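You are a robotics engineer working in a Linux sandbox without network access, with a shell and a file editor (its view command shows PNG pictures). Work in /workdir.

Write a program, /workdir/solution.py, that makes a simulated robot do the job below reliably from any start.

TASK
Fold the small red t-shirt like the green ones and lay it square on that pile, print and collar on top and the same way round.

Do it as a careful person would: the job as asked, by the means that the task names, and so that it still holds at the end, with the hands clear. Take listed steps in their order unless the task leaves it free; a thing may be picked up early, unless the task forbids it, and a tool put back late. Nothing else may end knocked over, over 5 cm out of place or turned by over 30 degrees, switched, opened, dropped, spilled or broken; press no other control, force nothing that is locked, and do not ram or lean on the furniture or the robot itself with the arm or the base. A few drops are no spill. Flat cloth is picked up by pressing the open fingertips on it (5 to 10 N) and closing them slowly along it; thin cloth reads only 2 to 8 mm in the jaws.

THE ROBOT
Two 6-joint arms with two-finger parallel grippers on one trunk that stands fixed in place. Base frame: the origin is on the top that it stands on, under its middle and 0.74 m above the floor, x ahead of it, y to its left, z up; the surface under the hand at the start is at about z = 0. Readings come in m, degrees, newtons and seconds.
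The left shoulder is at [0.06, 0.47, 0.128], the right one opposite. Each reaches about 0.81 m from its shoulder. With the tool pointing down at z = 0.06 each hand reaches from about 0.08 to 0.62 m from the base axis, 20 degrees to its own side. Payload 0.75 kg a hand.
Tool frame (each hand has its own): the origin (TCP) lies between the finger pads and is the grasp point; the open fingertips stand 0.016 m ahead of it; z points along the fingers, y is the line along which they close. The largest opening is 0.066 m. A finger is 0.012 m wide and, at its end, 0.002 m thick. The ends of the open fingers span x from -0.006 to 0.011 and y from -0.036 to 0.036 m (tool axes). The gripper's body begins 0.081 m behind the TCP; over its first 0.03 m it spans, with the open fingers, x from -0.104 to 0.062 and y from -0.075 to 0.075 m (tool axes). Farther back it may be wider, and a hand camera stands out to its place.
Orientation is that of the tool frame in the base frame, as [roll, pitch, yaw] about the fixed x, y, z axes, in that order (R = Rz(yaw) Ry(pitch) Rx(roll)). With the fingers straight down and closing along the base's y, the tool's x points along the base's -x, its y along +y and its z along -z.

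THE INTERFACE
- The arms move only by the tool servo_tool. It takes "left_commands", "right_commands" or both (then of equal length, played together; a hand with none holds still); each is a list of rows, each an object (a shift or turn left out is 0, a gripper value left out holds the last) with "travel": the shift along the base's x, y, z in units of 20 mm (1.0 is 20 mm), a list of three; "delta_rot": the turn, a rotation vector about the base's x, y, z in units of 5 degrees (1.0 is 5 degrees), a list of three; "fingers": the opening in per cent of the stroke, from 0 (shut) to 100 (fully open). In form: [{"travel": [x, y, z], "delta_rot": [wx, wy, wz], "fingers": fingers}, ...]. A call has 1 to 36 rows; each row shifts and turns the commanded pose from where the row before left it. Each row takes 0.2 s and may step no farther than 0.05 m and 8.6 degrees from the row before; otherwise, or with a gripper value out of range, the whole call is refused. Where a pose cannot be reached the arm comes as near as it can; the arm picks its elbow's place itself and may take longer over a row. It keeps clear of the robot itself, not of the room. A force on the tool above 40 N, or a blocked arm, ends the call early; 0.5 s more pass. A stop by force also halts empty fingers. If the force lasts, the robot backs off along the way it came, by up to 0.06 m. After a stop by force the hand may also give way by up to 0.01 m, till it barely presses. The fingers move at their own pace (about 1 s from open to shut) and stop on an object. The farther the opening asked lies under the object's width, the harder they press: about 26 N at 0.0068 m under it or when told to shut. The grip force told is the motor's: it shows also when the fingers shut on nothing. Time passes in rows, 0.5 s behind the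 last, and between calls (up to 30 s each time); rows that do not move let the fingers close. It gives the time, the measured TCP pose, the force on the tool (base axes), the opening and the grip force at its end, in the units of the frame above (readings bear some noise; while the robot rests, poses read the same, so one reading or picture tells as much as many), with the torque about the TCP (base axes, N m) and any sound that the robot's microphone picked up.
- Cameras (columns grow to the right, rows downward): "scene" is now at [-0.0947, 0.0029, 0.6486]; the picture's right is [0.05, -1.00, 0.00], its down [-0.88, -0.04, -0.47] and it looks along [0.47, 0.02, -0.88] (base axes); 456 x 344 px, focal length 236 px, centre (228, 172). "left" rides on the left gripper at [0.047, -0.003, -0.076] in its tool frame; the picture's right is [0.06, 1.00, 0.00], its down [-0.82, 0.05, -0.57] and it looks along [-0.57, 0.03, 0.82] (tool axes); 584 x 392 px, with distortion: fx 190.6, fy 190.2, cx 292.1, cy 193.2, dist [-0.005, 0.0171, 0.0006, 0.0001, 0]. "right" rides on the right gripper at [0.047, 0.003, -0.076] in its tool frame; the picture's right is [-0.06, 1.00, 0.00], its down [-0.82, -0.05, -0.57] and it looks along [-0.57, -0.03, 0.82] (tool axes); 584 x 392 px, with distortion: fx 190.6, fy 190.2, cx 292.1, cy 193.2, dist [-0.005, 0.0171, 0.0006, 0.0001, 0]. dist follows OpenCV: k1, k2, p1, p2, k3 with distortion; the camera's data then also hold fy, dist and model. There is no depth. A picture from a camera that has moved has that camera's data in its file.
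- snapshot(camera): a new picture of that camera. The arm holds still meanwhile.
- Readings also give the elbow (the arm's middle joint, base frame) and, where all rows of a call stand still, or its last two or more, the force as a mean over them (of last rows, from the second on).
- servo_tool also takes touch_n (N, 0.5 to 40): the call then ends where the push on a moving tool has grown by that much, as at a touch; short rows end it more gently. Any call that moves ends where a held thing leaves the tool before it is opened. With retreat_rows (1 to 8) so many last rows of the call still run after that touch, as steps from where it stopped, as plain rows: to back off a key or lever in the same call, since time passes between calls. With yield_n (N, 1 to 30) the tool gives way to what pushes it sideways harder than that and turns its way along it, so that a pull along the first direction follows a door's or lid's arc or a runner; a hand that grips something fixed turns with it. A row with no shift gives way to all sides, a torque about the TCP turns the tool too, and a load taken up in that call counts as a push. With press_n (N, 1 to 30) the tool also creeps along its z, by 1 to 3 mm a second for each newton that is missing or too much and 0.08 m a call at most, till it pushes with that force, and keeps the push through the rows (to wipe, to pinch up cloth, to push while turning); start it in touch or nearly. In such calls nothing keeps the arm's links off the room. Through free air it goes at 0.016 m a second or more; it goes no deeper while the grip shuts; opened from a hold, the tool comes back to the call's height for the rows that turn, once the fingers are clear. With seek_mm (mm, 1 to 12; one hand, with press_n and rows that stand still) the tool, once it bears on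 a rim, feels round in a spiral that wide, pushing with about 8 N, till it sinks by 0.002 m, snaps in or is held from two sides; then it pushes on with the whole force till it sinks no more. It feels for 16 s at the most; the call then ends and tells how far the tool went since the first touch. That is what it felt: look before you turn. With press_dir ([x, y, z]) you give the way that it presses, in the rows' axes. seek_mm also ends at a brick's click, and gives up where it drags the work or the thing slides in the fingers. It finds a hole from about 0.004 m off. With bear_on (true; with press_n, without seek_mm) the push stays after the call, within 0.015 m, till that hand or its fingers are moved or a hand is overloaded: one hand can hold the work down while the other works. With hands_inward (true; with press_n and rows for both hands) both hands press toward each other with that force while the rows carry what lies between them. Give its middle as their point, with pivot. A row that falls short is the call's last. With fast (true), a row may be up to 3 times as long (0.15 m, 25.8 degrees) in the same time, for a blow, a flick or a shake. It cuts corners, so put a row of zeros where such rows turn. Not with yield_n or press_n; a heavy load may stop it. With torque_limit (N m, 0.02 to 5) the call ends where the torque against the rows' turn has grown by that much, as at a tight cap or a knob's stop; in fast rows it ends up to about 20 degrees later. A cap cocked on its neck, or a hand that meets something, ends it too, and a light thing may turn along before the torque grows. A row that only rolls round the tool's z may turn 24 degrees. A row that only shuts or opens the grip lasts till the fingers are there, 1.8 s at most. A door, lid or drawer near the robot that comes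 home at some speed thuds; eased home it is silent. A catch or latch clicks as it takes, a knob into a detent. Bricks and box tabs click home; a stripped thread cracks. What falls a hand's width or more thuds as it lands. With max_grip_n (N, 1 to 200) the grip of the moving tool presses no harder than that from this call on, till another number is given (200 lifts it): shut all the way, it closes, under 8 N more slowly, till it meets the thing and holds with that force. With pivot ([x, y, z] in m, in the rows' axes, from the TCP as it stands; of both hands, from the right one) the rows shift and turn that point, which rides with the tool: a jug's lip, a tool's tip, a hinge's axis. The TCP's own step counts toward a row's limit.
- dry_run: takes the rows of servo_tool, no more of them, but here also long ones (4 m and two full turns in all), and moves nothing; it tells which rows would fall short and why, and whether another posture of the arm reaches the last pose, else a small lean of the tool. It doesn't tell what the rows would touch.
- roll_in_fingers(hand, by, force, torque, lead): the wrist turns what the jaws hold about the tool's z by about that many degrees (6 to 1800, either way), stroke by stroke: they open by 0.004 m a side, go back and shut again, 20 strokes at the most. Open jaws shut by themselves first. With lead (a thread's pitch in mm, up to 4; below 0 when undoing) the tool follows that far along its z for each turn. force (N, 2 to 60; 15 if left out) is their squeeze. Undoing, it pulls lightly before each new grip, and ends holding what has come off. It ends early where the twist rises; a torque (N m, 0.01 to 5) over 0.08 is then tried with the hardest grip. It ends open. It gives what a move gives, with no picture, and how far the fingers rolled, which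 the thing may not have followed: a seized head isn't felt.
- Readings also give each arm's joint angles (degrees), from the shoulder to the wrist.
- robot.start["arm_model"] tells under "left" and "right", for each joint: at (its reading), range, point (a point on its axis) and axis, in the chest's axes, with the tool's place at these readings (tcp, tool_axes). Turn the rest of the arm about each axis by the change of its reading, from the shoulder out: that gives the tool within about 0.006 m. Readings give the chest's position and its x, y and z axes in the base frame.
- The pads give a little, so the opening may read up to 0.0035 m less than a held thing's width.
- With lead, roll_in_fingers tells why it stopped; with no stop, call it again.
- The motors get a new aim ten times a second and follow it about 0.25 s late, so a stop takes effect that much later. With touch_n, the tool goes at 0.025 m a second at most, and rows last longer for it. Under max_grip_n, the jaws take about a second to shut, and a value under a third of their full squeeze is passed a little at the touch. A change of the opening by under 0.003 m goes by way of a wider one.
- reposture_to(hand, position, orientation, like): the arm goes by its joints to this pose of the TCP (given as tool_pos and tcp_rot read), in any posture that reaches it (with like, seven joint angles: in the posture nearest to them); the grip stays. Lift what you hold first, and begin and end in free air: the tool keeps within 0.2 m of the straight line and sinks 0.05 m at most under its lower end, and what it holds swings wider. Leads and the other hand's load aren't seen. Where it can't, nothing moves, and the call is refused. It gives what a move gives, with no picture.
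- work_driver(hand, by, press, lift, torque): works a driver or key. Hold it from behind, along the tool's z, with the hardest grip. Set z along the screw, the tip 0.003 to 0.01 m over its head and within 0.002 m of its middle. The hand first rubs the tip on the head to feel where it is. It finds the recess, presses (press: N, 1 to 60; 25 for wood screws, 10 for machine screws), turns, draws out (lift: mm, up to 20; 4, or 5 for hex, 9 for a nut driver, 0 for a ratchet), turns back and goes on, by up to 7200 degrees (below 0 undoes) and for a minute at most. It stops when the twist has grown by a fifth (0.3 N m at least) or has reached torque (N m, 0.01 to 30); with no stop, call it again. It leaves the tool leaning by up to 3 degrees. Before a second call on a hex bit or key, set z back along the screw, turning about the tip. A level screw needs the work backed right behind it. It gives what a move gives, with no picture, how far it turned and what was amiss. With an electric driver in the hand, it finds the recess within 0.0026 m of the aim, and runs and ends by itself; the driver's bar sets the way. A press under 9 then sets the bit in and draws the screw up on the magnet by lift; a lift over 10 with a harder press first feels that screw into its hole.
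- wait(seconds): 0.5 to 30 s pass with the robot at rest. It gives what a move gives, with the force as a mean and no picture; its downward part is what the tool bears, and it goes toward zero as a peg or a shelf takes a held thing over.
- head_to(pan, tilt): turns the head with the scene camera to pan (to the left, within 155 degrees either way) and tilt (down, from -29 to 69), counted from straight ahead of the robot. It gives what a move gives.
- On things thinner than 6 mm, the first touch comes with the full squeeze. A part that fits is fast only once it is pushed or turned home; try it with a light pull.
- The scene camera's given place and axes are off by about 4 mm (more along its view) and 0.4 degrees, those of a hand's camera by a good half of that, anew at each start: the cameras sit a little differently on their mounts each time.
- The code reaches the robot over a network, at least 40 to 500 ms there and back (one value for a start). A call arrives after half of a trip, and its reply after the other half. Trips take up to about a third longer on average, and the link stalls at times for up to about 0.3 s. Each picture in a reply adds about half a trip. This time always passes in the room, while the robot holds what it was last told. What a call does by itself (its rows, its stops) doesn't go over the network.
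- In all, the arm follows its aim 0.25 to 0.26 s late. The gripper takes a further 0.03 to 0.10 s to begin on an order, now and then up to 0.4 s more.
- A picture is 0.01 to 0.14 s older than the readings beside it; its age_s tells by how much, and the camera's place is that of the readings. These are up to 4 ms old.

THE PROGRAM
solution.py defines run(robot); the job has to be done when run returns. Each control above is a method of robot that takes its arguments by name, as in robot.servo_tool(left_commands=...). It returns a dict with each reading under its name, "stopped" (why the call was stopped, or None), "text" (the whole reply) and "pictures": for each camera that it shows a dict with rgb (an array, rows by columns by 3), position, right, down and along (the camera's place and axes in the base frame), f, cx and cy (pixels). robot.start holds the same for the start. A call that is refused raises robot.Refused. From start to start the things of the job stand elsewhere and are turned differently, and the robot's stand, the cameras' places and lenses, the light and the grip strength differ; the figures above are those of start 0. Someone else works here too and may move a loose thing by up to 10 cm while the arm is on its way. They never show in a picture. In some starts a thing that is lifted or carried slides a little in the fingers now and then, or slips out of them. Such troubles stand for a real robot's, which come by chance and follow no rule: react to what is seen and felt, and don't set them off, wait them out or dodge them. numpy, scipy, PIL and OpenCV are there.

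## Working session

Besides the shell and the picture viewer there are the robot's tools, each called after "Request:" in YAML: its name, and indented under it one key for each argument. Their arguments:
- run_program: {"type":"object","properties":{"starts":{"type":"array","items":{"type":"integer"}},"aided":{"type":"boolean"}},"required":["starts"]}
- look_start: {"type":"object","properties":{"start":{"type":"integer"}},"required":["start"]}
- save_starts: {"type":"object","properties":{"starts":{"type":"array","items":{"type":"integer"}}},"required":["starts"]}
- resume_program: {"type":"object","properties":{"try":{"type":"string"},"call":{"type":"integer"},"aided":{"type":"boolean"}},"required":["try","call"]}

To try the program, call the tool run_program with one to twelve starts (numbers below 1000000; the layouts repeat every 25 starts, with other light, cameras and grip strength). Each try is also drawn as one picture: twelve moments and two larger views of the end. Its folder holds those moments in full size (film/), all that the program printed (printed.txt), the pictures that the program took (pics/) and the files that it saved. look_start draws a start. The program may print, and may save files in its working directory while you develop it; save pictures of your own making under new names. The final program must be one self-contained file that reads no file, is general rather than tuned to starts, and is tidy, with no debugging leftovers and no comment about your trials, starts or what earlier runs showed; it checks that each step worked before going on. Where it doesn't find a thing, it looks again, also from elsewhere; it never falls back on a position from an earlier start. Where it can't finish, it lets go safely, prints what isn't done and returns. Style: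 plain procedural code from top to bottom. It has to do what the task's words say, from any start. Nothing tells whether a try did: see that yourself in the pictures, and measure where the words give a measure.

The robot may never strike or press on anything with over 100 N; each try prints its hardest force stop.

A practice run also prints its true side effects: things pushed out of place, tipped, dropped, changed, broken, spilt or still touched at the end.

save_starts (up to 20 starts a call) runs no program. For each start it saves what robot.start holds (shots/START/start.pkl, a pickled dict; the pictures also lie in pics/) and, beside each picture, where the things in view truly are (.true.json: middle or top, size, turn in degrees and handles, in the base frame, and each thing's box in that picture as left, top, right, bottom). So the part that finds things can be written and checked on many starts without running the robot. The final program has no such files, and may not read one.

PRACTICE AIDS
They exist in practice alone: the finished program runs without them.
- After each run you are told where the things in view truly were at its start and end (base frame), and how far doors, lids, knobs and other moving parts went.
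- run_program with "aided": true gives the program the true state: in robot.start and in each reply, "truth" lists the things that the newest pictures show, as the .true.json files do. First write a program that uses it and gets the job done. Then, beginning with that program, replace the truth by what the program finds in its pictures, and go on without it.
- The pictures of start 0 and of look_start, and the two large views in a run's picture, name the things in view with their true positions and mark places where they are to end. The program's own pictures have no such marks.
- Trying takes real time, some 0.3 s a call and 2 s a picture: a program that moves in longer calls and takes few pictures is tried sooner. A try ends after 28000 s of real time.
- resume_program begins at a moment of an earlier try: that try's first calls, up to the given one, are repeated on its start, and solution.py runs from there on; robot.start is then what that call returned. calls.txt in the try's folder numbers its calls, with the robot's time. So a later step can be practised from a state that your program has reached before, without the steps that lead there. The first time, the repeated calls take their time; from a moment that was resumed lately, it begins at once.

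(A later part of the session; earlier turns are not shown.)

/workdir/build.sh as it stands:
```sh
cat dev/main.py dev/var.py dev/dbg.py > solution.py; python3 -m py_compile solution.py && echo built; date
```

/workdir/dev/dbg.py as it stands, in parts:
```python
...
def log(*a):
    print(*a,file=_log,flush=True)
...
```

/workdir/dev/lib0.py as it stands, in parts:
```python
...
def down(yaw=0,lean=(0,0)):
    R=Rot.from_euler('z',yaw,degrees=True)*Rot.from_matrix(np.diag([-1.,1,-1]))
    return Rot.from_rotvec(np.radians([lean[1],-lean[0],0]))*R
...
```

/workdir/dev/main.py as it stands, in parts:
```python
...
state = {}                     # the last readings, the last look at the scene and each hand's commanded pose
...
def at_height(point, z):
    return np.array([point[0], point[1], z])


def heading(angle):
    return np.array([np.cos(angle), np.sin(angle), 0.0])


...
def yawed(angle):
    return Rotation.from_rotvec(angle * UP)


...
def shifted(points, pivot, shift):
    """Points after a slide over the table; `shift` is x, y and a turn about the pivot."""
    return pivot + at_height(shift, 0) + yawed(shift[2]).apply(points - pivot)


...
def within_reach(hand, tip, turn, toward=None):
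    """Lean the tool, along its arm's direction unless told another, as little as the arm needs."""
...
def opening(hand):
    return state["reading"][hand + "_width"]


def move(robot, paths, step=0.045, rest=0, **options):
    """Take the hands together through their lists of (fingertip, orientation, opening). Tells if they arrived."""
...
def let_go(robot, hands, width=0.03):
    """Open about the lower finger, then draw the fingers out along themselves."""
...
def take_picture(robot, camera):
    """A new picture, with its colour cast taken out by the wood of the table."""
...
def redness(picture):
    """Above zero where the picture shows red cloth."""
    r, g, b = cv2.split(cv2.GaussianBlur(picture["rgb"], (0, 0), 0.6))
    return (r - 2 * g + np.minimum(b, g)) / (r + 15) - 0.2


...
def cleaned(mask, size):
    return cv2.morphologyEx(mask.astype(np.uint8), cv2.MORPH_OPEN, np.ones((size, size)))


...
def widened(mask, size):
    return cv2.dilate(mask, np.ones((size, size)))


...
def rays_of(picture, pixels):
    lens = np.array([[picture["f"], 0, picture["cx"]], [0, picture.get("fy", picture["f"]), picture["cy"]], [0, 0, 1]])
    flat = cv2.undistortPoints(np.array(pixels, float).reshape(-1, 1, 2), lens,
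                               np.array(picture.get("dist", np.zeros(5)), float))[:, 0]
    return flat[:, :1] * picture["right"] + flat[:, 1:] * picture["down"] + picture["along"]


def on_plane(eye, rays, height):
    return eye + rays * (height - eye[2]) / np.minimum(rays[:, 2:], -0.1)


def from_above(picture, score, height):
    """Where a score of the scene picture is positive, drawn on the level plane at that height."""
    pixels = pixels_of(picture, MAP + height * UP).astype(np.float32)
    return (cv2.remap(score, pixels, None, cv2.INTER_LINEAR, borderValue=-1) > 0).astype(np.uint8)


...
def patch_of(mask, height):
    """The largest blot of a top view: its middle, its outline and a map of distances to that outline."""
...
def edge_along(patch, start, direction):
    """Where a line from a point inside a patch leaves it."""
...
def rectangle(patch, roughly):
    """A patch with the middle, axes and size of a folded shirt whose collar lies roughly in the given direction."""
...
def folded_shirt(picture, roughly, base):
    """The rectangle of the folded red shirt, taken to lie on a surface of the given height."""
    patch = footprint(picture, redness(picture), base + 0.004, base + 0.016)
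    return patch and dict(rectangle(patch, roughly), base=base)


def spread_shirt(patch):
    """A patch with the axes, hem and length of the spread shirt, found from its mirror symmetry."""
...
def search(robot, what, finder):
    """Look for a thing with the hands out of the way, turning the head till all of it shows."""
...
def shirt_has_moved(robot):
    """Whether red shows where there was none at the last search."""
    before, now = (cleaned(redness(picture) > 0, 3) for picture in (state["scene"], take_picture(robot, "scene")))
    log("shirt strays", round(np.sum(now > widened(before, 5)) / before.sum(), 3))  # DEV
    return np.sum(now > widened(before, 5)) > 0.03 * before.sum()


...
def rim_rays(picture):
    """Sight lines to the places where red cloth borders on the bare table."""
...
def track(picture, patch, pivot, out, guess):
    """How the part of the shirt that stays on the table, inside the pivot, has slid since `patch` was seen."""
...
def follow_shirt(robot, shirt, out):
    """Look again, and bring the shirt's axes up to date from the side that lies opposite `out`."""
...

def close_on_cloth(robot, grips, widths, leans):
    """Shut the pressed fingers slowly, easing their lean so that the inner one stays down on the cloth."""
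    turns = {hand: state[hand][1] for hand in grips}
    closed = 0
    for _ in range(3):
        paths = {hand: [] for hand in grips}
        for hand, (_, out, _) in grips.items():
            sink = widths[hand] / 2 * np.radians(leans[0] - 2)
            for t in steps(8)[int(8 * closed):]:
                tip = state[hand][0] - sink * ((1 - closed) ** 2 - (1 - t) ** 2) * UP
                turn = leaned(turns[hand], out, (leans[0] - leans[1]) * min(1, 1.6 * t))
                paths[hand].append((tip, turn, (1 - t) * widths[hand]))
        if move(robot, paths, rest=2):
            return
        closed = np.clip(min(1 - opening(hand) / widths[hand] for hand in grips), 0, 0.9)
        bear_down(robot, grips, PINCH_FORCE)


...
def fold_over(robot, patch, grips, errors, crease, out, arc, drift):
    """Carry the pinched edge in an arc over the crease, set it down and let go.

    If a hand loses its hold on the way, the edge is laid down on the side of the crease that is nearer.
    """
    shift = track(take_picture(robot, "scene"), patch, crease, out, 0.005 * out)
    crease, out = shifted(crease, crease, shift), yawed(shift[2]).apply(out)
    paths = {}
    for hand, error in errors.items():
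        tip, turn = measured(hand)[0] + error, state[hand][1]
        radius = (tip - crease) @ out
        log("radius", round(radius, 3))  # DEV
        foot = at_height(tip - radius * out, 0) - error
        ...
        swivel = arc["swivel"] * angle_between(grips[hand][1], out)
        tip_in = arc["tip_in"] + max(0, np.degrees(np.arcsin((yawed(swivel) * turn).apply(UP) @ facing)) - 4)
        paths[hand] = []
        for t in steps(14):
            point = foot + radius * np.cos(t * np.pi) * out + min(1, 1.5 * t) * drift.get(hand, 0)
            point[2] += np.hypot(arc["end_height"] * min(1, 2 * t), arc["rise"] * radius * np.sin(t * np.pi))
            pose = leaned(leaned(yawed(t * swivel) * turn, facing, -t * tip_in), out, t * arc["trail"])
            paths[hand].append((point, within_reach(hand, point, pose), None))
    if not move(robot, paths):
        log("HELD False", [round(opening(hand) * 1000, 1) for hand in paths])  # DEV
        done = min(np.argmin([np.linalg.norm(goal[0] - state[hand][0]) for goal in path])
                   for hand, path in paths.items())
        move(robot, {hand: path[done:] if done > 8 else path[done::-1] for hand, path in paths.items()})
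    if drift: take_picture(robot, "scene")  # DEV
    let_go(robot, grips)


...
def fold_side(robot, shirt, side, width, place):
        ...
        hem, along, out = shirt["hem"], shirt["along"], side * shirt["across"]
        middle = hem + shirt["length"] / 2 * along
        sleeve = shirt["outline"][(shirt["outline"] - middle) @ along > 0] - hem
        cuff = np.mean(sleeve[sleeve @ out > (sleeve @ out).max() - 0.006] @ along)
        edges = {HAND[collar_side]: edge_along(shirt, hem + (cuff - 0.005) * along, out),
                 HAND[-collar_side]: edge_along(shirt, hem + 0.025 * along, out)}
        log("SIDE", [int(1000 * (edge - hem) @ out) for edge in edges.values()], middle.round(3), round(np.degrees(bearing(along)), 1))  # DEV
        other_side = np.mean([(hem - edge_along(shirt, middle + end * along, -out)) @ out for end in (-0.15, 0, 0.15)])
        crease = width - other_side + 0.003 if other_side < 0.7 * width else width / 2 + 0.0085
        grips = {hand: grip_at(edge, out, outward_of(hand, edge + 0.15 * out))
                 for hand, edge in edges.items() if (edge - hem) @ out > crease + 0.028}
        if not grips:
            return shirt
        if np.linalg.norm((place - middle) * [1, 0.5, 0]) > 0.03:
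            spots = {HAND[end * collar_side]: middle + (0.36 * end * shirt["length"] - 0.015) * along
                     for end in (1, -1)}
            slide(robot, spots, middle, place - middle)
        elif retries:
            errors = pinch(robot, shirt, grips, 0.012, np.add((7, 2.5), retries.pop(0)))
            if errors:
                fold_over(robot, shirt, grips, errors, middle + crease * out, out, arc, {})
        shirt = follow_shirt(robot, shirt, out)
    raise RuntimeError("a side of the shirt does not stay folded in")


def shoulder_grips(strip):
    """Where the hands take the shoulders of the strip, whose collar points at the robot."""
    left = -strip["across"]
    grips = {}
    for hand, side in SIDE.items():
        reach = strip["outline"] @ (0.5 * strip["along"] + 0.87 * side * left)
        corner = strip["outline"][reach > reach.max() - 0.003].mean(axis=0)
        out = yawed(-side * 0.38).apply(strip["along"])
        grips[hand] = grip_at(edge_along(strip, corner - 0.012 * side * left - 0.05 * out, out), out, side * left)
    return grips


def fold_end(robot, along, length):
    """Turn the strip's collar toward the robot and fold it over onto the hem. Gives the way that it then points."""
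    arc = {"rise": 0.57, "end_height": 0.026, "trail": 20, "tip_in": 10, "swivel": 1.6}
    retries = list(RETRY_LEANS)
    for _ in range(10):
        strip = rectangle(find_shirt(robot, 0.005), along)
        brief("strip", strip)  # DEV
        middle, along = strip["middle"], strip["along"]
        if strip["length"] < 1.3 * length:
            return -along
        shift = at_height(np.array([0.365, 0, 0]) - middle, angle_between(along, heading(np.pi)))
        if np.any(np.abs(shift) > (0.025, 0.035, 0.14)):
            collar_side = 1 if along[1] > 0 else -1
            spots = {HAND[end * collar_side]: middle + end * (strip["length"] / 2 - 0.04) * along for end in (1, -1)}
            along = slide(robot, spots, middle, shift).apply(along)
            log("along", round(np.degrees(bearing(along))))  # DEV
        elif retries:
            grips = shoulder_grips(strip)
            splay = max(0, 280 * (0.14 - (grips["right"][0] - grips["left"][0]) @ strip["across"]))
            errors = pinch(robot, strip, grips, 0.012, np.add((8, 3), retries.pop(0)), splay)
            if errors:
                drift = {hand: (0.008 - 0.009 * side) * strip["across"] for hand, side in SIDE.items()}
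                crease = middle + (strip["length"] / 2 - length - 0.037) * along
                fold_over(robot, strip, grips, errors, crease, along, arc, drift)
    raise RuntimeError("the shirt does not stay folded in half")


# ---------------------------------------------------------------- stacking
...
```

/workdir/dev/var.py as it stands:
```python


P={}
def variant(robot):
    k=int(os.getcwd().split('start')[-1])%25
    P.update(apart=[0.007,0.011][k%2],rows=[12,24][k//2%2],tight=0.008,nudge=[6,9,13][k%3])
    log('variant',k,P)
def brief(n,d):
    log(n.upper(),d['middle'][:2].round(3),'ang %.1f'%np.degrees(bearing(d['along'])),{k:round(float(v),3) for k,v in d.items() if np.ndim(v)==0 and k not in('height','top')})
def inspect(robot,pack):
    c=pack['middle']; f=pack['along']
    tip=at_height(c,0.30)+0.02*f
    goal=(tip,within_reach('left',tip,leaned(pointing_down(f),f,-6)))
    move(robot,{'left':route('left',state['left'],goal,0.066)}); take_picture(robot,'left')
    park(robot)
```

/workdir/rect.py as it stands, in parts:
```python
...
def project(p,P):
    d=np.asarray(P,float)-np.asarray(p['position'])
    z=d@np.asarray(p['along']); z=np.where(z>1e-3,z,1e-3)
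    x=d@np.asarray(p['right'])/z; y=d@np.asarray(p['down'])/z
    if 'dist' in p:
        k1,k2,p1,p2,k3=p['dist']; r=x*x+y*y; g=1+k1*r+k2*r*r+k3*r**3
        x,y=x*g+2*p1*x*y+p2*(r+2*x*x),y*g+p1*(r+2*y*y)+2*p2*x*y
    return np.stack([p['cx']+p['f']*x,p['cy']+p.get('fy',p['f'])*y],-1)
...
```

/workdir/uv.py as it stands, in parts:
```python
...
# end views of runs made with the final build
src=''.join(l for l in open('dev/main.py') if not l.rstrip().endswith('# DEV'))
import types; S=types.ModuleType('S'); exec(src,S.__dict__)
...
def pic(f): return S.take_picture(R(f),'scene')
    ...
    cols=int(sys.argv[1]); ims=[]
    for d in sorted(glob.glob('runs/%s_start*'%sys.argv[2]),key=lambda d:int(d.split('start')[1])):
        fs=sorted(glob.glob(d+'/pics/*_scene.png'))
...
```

View /workdir/pics/m.png

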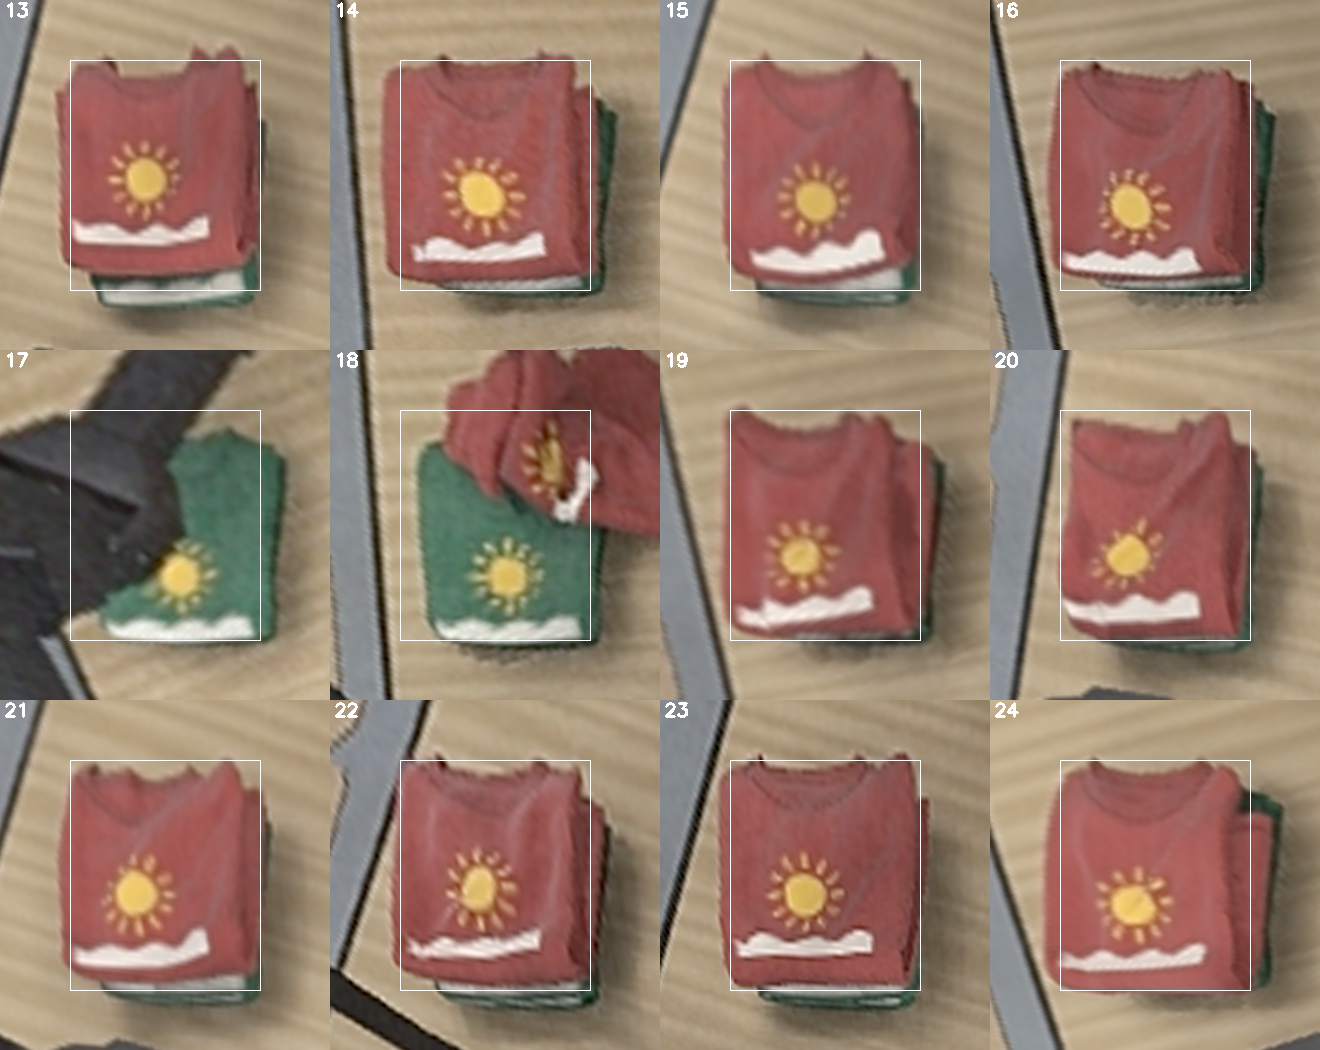

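```bash
cd /workdir && cat > uw.py <<'EOF'
from uv import *
ims=[]
for s in sys.argv[2:]:
    d='runs/%s_start%s'%(sys.argv[1],s)
    fs=sorted(glob.glob(d+'/pics/*.png'))
    hands=[i for i,f in enumerate(fs) if i>3 and 'right' in f]
    i=hands[-1]
    before=[f for f in fs[:i] if 'scene' in f][-2]; after=[f for f in fs[i:] if 'scene' in f][1]
    j=[i for i,f in enumerate(fs) if 'left' in f][-1]
    staged=[f for f in fs[:j] if 'scene' in f][-2]
    row=[]
    p=pic(before); row.append(rect.top(p,0.005,0.11,0.62,-0.15,0.15,0.001)[:510,:300])
    p=pic(after); row.append(rect.top(p,0.015,0.36,0.66,-0.15,0.15,0.001)[:300,:300])
    p=pic(staged); pk=S.folded_shirt(p,S.heading(0),0); u=np.linspace(0.15,-0.15,300); V,U=np.meshgrid(u,u)
    P=pk['middle']+U[...,None]*pk['along']+V[...,None]*pk['across']; P[...,2]=0.015
    uv=rect.project(p,P).astype(np.float32); row.append(cv2.remap(p['rgb'],uv[...,0],uv[...,1],cv2.INTER_CUBIC))
    im=np.vstack(row).clip(0,255); im=(255*(im/im.max())**0.75).astype(np.uint8)[:,:,::-1].copy()
    cv2.putText(im,s,(4,16),0,0.6,(255,255,255),2); ims.append(im)
cv2.imwrite('pics/m.png',np.hstack(ims))
EOF
python3 uw.py 033 13 14 19 20 24
```

```text
(no output)
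```

View /workdir/pics/m.png

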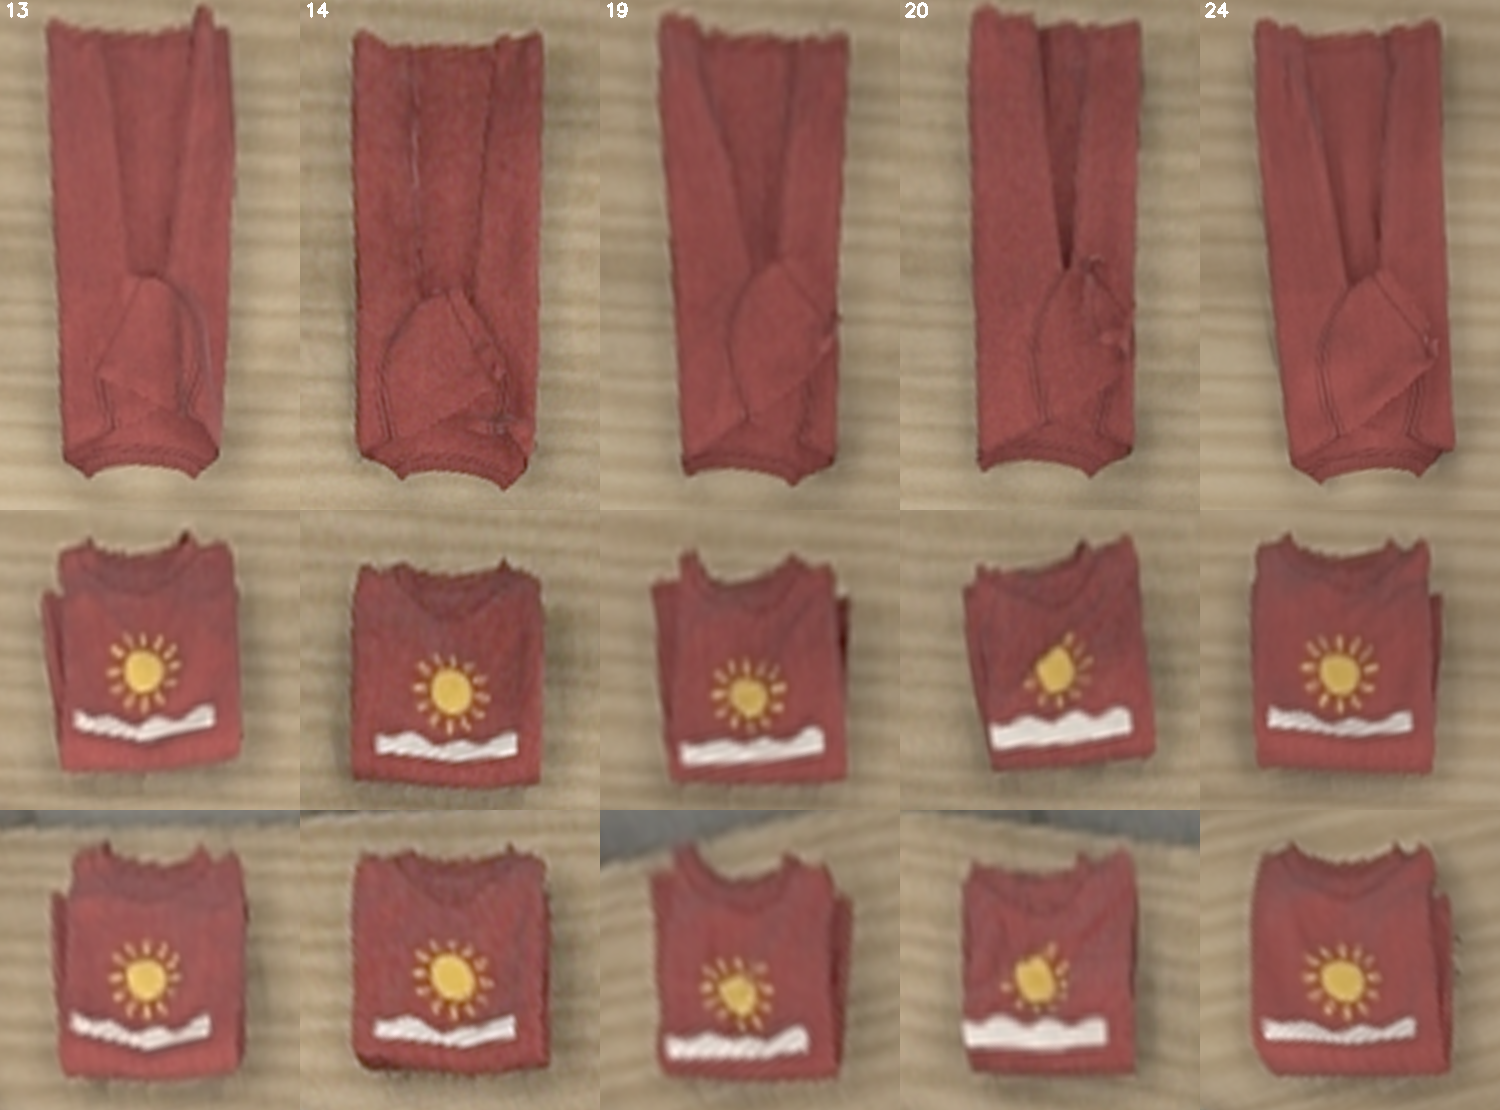

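```bash
cd /workdir && cat > cs.py <<'EOF'
from uv import *
# crease distances from the centre line, from the pictures alone
rows=[]
for run in sys.argv[1:]:
  for d in sorted(glob.glob('runs/%s_start*'%run),key=lambda d:int(d.split('start')[1])):
    fs=sorted(glob.glob(d+'/pics/*.png'))[3:]
    ri=[i for i,f in enumerate(fs) if 'right' in f]
    first=[min(i,i-1 if 'left' in fs[i-1] else i) for i in ri]
    if len(first)!=3: print(d,'retries',len(first)); continue
    a,b,c=first
    def patch(f,h):
        p=pic(f); S.state['scene']=p
        return S.patch_of(S.from_above(p,S.redness(p),h),h)
    sh=S.spread_shirt(patch(fs[a-2],0.002)); cs=1 if sh['along'][1]>0 else -1
    near=-1 if sh['across'][0]>0 else 1
    def follow(f,sh,side):
        S.find_shirt=lambda r,h: patch(f,h)
        return S.follow_shirt(None,sh,side*sh['across'])
    def cr(sh,side):
        o=side*sh['across']
        return [1000*(S.edge_along(sh,sh['hem']+u*sh['along'],o)-sh['hem'])@o for u in (0.03,0.12,0.22,0.32,0.385)]
    L=sh['length']; span=sh['span']
    s1=follow(fs[a+3],sh,near); s2=follow(fs[b-2],s1,-near); s3=follow(fs[b+3],s2,-near)
    st=S.rectangle(patch(fs[c-2],0.005),S.heading(np.pi))
    w=[1000*np.linalg.norm(S.edge_along(st,st['middle']+u*st['along'],st['across'])-S.edge_along(st,st['middle']+u*st['along'],-st['across'])) for u in (-0.19,-0.1,0,0.1,0.18)]
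    r=cr(s1,near)+cr(s2,near)+cr(s3,near)+cr(s3,-near)+w
    rows.append([cs]+r)
    f=lambda x:' '.join('%3d'%v for v in x)
    print(d[5:].replace('_start',' ').ljust(8),'%+d'%cs,'L%d S%d'%(L*1000,span*1000),'near',f(r[:5]),'| slid',f(r[5:10:2]),'| far',f(r[15:20]),'| w',f(r[20:]))
rows=np.array(rows)
for c in (1,-1):
    m=rows[rows[:,0]==c,1:]; print(c,len(m)); print(m.mean(0).round().reshape(5,5)); print(m.std(0).round(1).reshape(5,5)[[0,3,4]])
EOF
python3 cs.py 030 031 033
```

```text
030 225  +1 L447 S514 near  95  91  93  91  88 | slid  96  91  90 | far  92  93  88  88  91 | w 184 178 175 173 168
030 226  -1 L449 S518 near  87  89  90  88  87 | slid  90  87  92 | far  94  98  96  94  91 | w 187 189 182 182 179
030 227  -1 L439 S502 near  92  86  90  96  99 | slid  95  90  99 | far  94  94  95  95  94 | w 181 183 182 188 190
030 228  +1 L439 S510 near  90  88  83  84  83 | slid  91  83  84 | far  95  95  97  97  98 | w 185 185 179 177 177
030 229  +1 L442 S508 near  91  95  97  99 100 | slid  95  95 100 | far  92  94  89  87  92 | w 184 187 186 184 180
030 230  +1 L437 S505 near  82  89  91  87  87 | slid  83  86  88 | far  89  89  87  87  87 | w 168 169 169 171 169
030 231  +1 L445 S510 near  92  92  92  91  90 | slid  93  90  92 | far  92  94  91  92  92 | w 181 182 176 181 180
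030 232  +1 L447 S514 near  87  92  95  91  91 | slid  92  91  92 | far  88  91  90  89  88 | w 179 179 176 179 179
030 233  -1 L449 S516 near  93  94  94  93  97 | slid  96  90  96 | far  99  95  92  88  87 | w 189 183 180 179 179
030 234  -1 L441 S508 near  92  90  91  89  90 | slid  89  89  89 | far  91  91  87  90  91 | w 177 179 175 176 175
030 235  -1 L436 S502 near  93  94  92  89  88 | slid  93  90  90 | far  93  95  93  89  88 | w 183 187 180 177 172
030 237  -1 L442 S508 near  93  95  92  88  86 | slid  93  89  86 | far  99  96  93  89  99 | w 168 176 176 176 173
031 230  +1 L437 S505 near  87  88  91  87  88 | slid  86  86  89 | far  88  88  89  90  89 | w 173 169 172 175 173
031 250  +1 L439 S506 near  95  95  92  91  92 | slid  97  91  92 | far  94  92  88  91  93 | w 185 181 177 178 177
031 251  -1 L448 S516 near  87  89  92  91  92 | slid  87  90  94 | far  89  93  96  94  92 | w 181 182 183 181 181
031 252  -1 L440 S506 near  90  92  92  91  94 | slid  93  90  94 | far  85  86  90  95  96 | w 177 180 180 184 183
031 253  +1 L439 S504 near  93  91  87  85  84 | slid  92  88  85 | far  87  93  95  97  98 | w 177 178 175 179 175
031 254  +1 L441 S508 near  97  98 100 100  98 | slid  98  98  99 | far  90  93  93  94  94 | w 186 192 192 189 186
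031 256  +1 L442 S508 near  93  92  89  87  88 | slid  94  89  87 | far  89  94  93  96  97 | w 194 190 180 177 173
031 257  +1 L443 S512 near  90  93  93  89  88 | slid  91  90  88 | far  90  91  91  91  92 | w 185 182 176 175 173
031 258  -1 L441 S506 near  90  91  92  90  92 | slid  94  87  92 | far  89  88  88  87  84 | w 177 177 170 174 170
031 259  -1 L440 S508 near  87  89  88  87  89 | slid  89  87  89 | far  87  93  95  98  98 | w 175 176 179 182 182
runs/031_start261 retries 5
031 262  -1 L444 S512 near  92  91  85  83  81 | slid  94  83  81 | far 104 100  95  90  93 | w 193 189 178 171 165
033 13   -1 L445 S513 near  87  83  82  76  76 | slid  87  81  74 | far  85  99  96  91  87 | w 180 183 175 167 158
runs/033_start14 retries 4
033 15   -1 L439 S502 near  89  89  88  84  81 | slid  89  83  79 | far  98  97  91  92  91 | w 185 179 168 175 168
033 16   +1 L436 S501 near  89  91  89  95  95 | slid  89  86  96 | far  87  87  83  88  89 | w 175 177 170 179 181
033 17   -1 L447 S519 near  95  90  90  86  86 | slid  95  89  89 | far  86  90  90  92  92 | w 175 171 171 173 175
033 18   +1 L444 S508 near  95  90  91  87  85 | slid  96  85  86 | far  97 105 100 100  99 | w 183 191 181 182 181
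033 19   +1 L442 S509 near  93  92  90  82  83 | slid  94  88  83 | far  94  92  88  79  78 | w 186 180 165 160 155
033 20   +1 L443 S514 near  93  92  93  87  88 | slid  95  88  90 | far  85  82  76  73  71 | w 169 169 163 159 157
033 21   +1 L439 S508 near  91  92  91  91  91 | slid  96  88  92 | far  93  92  86  85  84 | w 182 179 175 174 170
033 22   +1 L445 S514 near  91  93  91  87  87 | slid  96  90  87 | far  92  93  89  89  88 | w 182 177 173 171 168
033 23   -1 L448 S520 near  90  83  81  78  77 | slid  89  80  77 | far 101  98  97  99 101 | w 183 180 173 173 167
runs/033_start24 retries 4
1 18
[[ 92.  92.  92.  90.  90.]
 [ 93.  92.  89.  90.  90.]
 [ 91.  92.  91.  90.  88.]
 [ 91.  93.  90.  90.  90.]
 [181. 180. 176. 176. 174.]]
[[3.3 2.3 3.4 4.5 4.5]
 [3.2 4.2 4.9 6.3 6.8]
 [6.4 6.8 6.6 7.2 7.8]]
-1 15
[[ 91.  90.  90.  88.  88.]
 [ 92.  90.  87.  87.  88.]
 [ 90.  89.  88.  87.  88.]
 [ 93.  95.  94.  93.  93.]
 [181. 181. 177. 177. 175.]]
[[2.4 3.2 3.6 5.  6.6]
 [6.1 4.3 3.1 3.4 4.6]
 [6.1 4.8 4.4 5.3 7.9]]
```

```bash
cd /workdir && cat > cv.py <<'EOF'
from uv import *
out=[]
for s in sys.argv[2:]:
    d='runs/%s_start%s'%(sys.argv[1],s)
    fs=sorted(glob.glob(d+'/pics/*.png'))[3:]
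    ri=[i for i,f in enumerate(fs) if 'right' in f]
    a,b,c=[min(i,i-1 if 'left' in fs[i-1] else i) for i in ri][:3]
    def patch(f,h):
        p=pic(f); S.state['scene']=p
        return S.patch_of(S.from_above(p,S.redness(p),h),h)
    sh=S.spread_shirt(patch(fs[a-2],0.002)); near=-1 if sh['across'][0]>0 else 1
    def follow(f,sh,side):
        S.find_shirt=lambda r,h: patch(f,h)
        return S.follow_shirt(None,sh,side*sh['across'])
    def tracked(f,sh,side):
        o=side*sh['across']; piv=sh['hem']+sh['length']/2*sh['along']+0.097*o
        t=S.track(pic(f),sh,piv,o,0.005*o); print(s,t.round(3))
        return {**sh,'hem':S.shifted(sh['hem'],piv,t),'along':S.yawed(t[2]).apply(sh['along']),'across':S.yawed(t[2]).apply(sh['across'])}
    s1=follow(fs[a+3],sh,near); s2=follow(fs[b-2],s1,-near); s3=follow(fs[b+3],s2,-near)
    row=[]
    for f,q in ((fs[a-2],sh),(fs[a+2],tracked(fs[a+2],sh,near)),(fs[a+3],s1),(fs[b-2],s2),(fs[b+2],tracked(fs[b+2],s2,-near)),(fs[b+3],s3)):
        p=pic(f); V,U=np.meshgrid(np.arange(0.2,-0.2,-0.0015),np.arange(0.5,-0.05,-0.0015))
        P=q['hem']+U[...,None]*q['along']+V[...,None]*q['across']; P[...,2]=0.003
        uv=rect.project(p,P).astype(np.float32); im=cv2.remap(p['rgb'],uv[...,0],uv[...,1],cv2.INTER_CUBIC).clip(0,255)
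        im=(255*(im/im.max())**0.75).astype(np.uint8)[:,:,::-1].copy()
        for v in (-0.09,0,0.09): im[::3,int((0.2-v)/0.0015)]=255
        row.append(im)
    im=np.hstack(row); cv2.putText(im,s,(4,16),0,0.6,(255,255,255),2); out.append(im)
cv2.imwrite('pics/m.png',np.vstack(out))
EOF
python3 cv.py 033 13 19 20
```

```text
13 [-0.005  0.004  0.001]
13 [0.006 0.002 0.02 ]
19 [-0.005 -0.001 -0.008]
19 [ 0.009 -0.001 -0.021]
20 [-0.005 -0.002 -0.003]
20 [ 0.008 -0.002 -0.005]
```

View /workdir/pics/m.png

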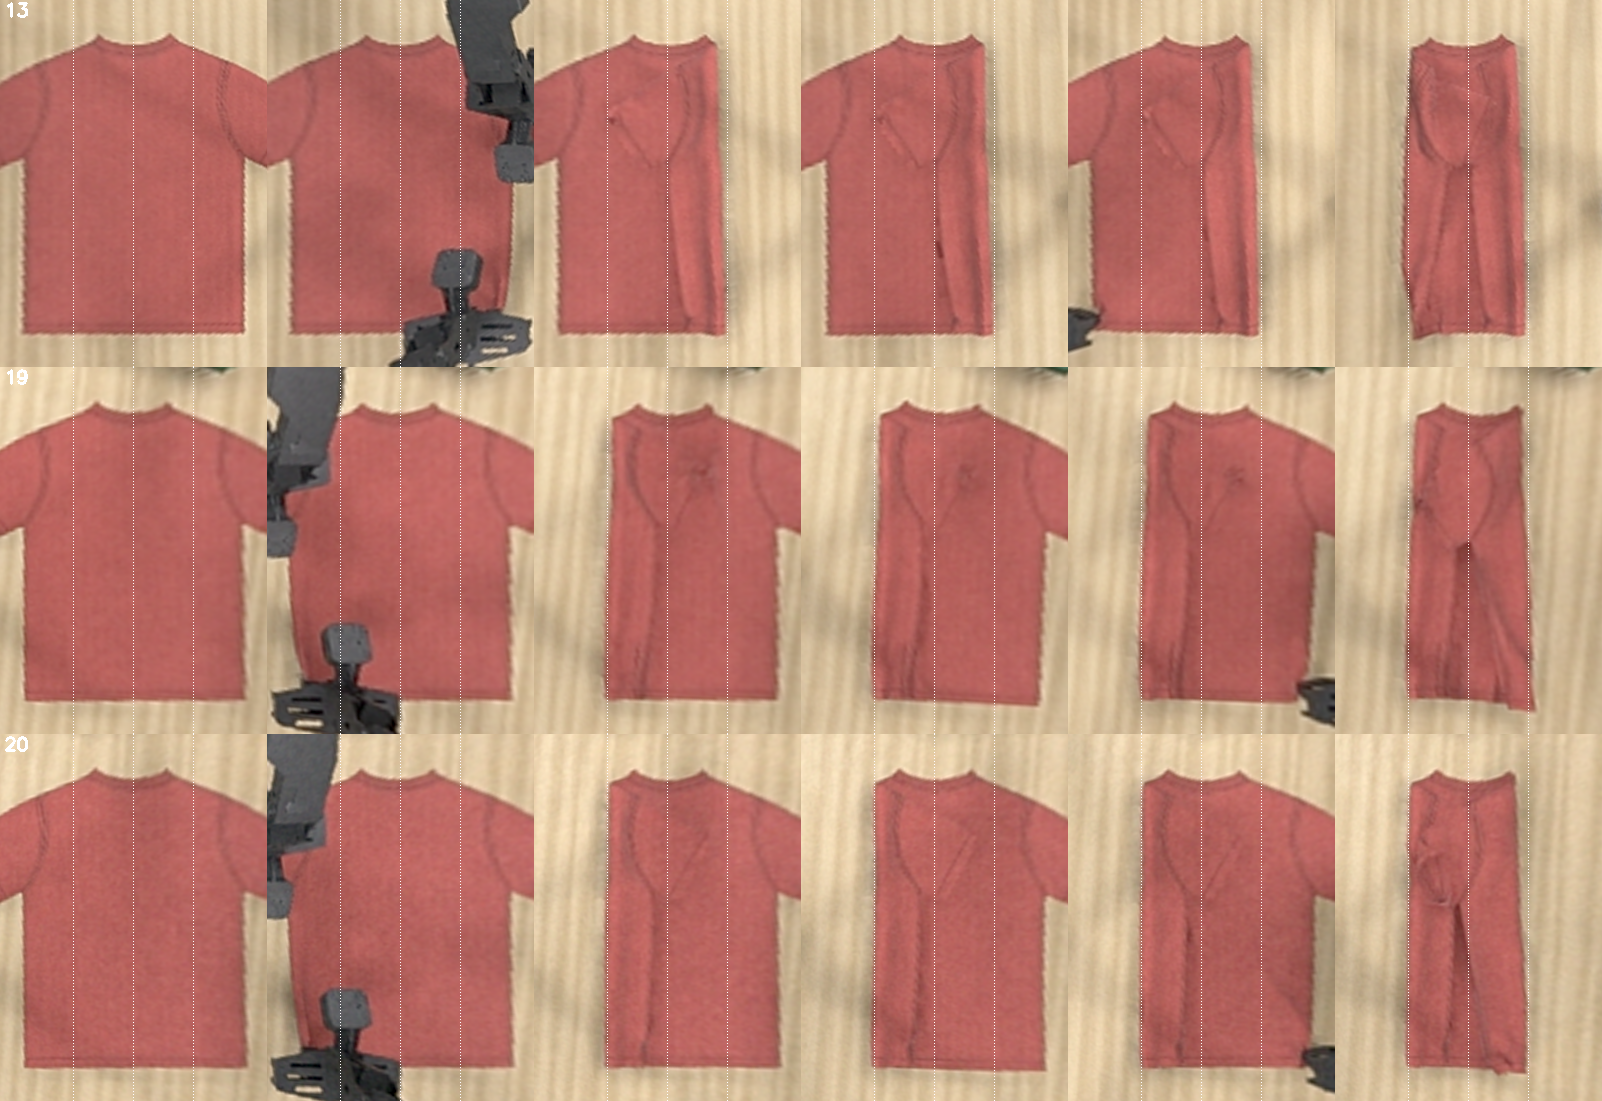

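```bash
cd /workdir && python3 - <<'EOF'
s=open('dev/main.py').read()
def rep(a,b):
    global s
    assert s.count(a)==1,(s.count(a),a)
    s=s.replace(a,b)
rep('''    """Whether red shows where there was none at the last search."""
    before, now = (cleaned(redness(picture) > 0, 3) for picture in (state["scene"], take_picture(robot, "scene")))
    log("shirt strays", round(np.sum(now > widened(before, 5)) / before.sum(), 3))  # DEV
    return np.sum(now > widened(before, 5)) > 0.03 * before.sum()
''','''    """Whether the shirt shows where it did not at the last search. Other red things do not count."""
    before, now = (cleaned(redness(picture) > 0, 3) for picture in (state["scene"], take_picture(robot, "scene")))
    blots = cv2.connectedComponents(widened(before | now, 5))[1]
    shirt = blots == np.bincount(blots[before > 0]).argmax()
    log("shirt strays", round(np.sum(shirt & (now > widened(before, 5))) / before[shirt].sum(), 3))  # DEV
    return np.sum(shirt & (now > widened(before, 5))) > 0.03 * before[shirt].sum()
''')
rep('''    """Carry the pinched edge in an arc over the crease, set it down and let go.

    If a hand loses its hold on the way, the edge is laid down on the side of the crease that is nearer.
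''','''    """Carry the pinched edge in an arc over the crease and set it down. Tells if the hands kept their hold.

    If one loses it on the way, the edge is laid down on the side of the crease that is nearer.
''')
rep('''    if not move(robot, paths):
        log("HELD False", [round(opening(hand) * 1000, 1) for hand in paths])  # DEV
        done = min(np.argmin([np.linalg.norm(goal[0] - state[hand][0]) for goal in path])
                   for hand, path in paths.items())
        move(robot, {hand: path[done:] if done > 8 else path[done::-1] for hand, path in paths.items()})
    if drift: take_picture(robot, "scene")  # DEV
    let_go(robot, grips)
''','''    if move(robot, paths):
        return True
    log("HELD False", [round(opening(hand) * 1000, 1) for hand in paths])  # DEV
    done = min(np.argmin([np.linalg.norm(goal[0] - state[hand][0]) for goal in path]) for hand, path in paths.items())
    move(robot, {hand: path[done:] if done > 8 else path[done::-1] for hand, path in paths.items()})
    return False


def draw_in(robot, shirt, grips, crease, out):
    """Look how far the fold is short of the crease, and draw the held edge on till it has rolled up to there."""
    picture = take_picture(robot, "scene")
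    rays = rim_rays(picture)
    if rays is None:
        return
    shift = track(picture, shirt, crease, out, 0.005 * out)
    seen = yawed(-shift[2]).apply(on_plane(picture["position"], rays, 0.008) - crease - at_height(shift, 0))
    fold = seen[(seen @ out > -0.025) & (np.abs(seen @ shirt["along"] + 0.01) < 0.42 * shirt["length"])]
    if len(fold) < 15:
        return
    line = np.polyfit(fold @ shirt["along"], fold @ out, 1)
    paths = {}
    for hand, (edge, _, _) in grips.items():
        short = np.polyval(line, (edge - crease) @ shirt["along"])
        log("SHORT", hand, round(1000 * short, 1), len(fold), np.ptp(fold @ shirt["along"]).round(2))  # DEV
        tip = state[hand][0] - np.clip(2 * short, 0, 0.055) * out
        paths[hand] = [(tip, within_reach(hand, tip, state[hand][1]), None)]
    move(robot, paths, step=0.012)
    take_picture(robot, "scene")  # DEV
''')
rep('''crease = width - other_side + 0.003 if other_side < 0.7 * width else width / 2 + 0.0085''',
    '''crease = width - other_side + 0.008 if other_side < 0.7 * width else width / 2 + 0.0045''')
rep('''                fold_over(robot, shirt, grips, errors, middle + crease * out, out, arc, {})
''','''                if fold_over(robot, shirt, grips, errors, middle + (crease + 0.015) * out, out, arc, {}):
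                    draw_in(robot, shirt, grips, middle + crease * out, out)
                let_go(robot, grips)
''')
rep('''                fold_over(robot, strip, grips, errors, crease, along, arc, drift)
''','''                fold_over(robot, strip, grips, errors, crease, along, arc, drift)
                [take_picture(robot, camera) for camera in ("scene", "left", "right")]  # DEV
                let_go(robot, grips)
''')
rep("corner - 0.012 * side * left","corner - 0.018 * side * left")
rep('''    close_on_cloth(robot, grips, widths, leans)
''','''    if leans[0] == 8: [take_picture(robot, hand) for hand in grips]  # DEV
    close_on_cloth(robot, grips, widths, leans)
''')
open('dev/main.py','w').write(s)
EOF
cat > /tmp/reds.py <<'EOF'
import sys; sys.path.insert(0,'/workdir')
from uv import *
seen={}
for d in sorted(glob.glob('runs/03[013]_start*')):
    k=int(d.split('start')[1])%25
    best=0
    for f in sorted(glob.glob(d+'/pics/*_scene.png'))[1:]:
        p=pic(f); n,l,st,c=cv2.connectedComponentsWithStats(S.cleaned(S.redness(p)>0,3))
        for i in range(1,n):
            q=S.on_plane(p['position'],S.rays_of(p,[c[i]]),0)[0]
            if not(0.05<q[0]<0.72 and -0.4<q[1]<0.62) and st[i,4]>best: best=st[i,4]; seen[d]=(k,int(best),q[:2].round(2).tolist(),round(p['f']))
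print(list(seen.values()))
EOF
python3 /tmp/reds.py; sh build.sh
```

```text
[(2, 62, [0.18, 1.03], 194), (3, 1455, [0.32, 0.65], 172), (4, 2353, [0.3, 0.67], 205), (5, 13, [0.18, 1.12], 182), (7, 1675, [0.32, 0.68], 197), (10, 91, [0.18, 1.03], 193), (12, 119, [0.17, 1.06], 184), (5, 13, [0.18, 1.12], 182), (0, 118, [0.18, 1.05], 184), (1, 108, [0.18, 1.07], 176), (3, 1924, [0.31, 0.67], 195), (4, 2806, [0.28, 0.71], 216), (7, 2432, [0.33, 0.69], 222), (12, 121, [0.17, 1.06], 177), (17, 109, [0.17, 1.01], 180), (18, 115, [0.18, 1.06], 175), (19, 108, [0.17, 1.06], 173), (22, 1665, [0.33, 0.67], 186)]
built
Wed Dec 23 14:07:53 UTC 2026
```

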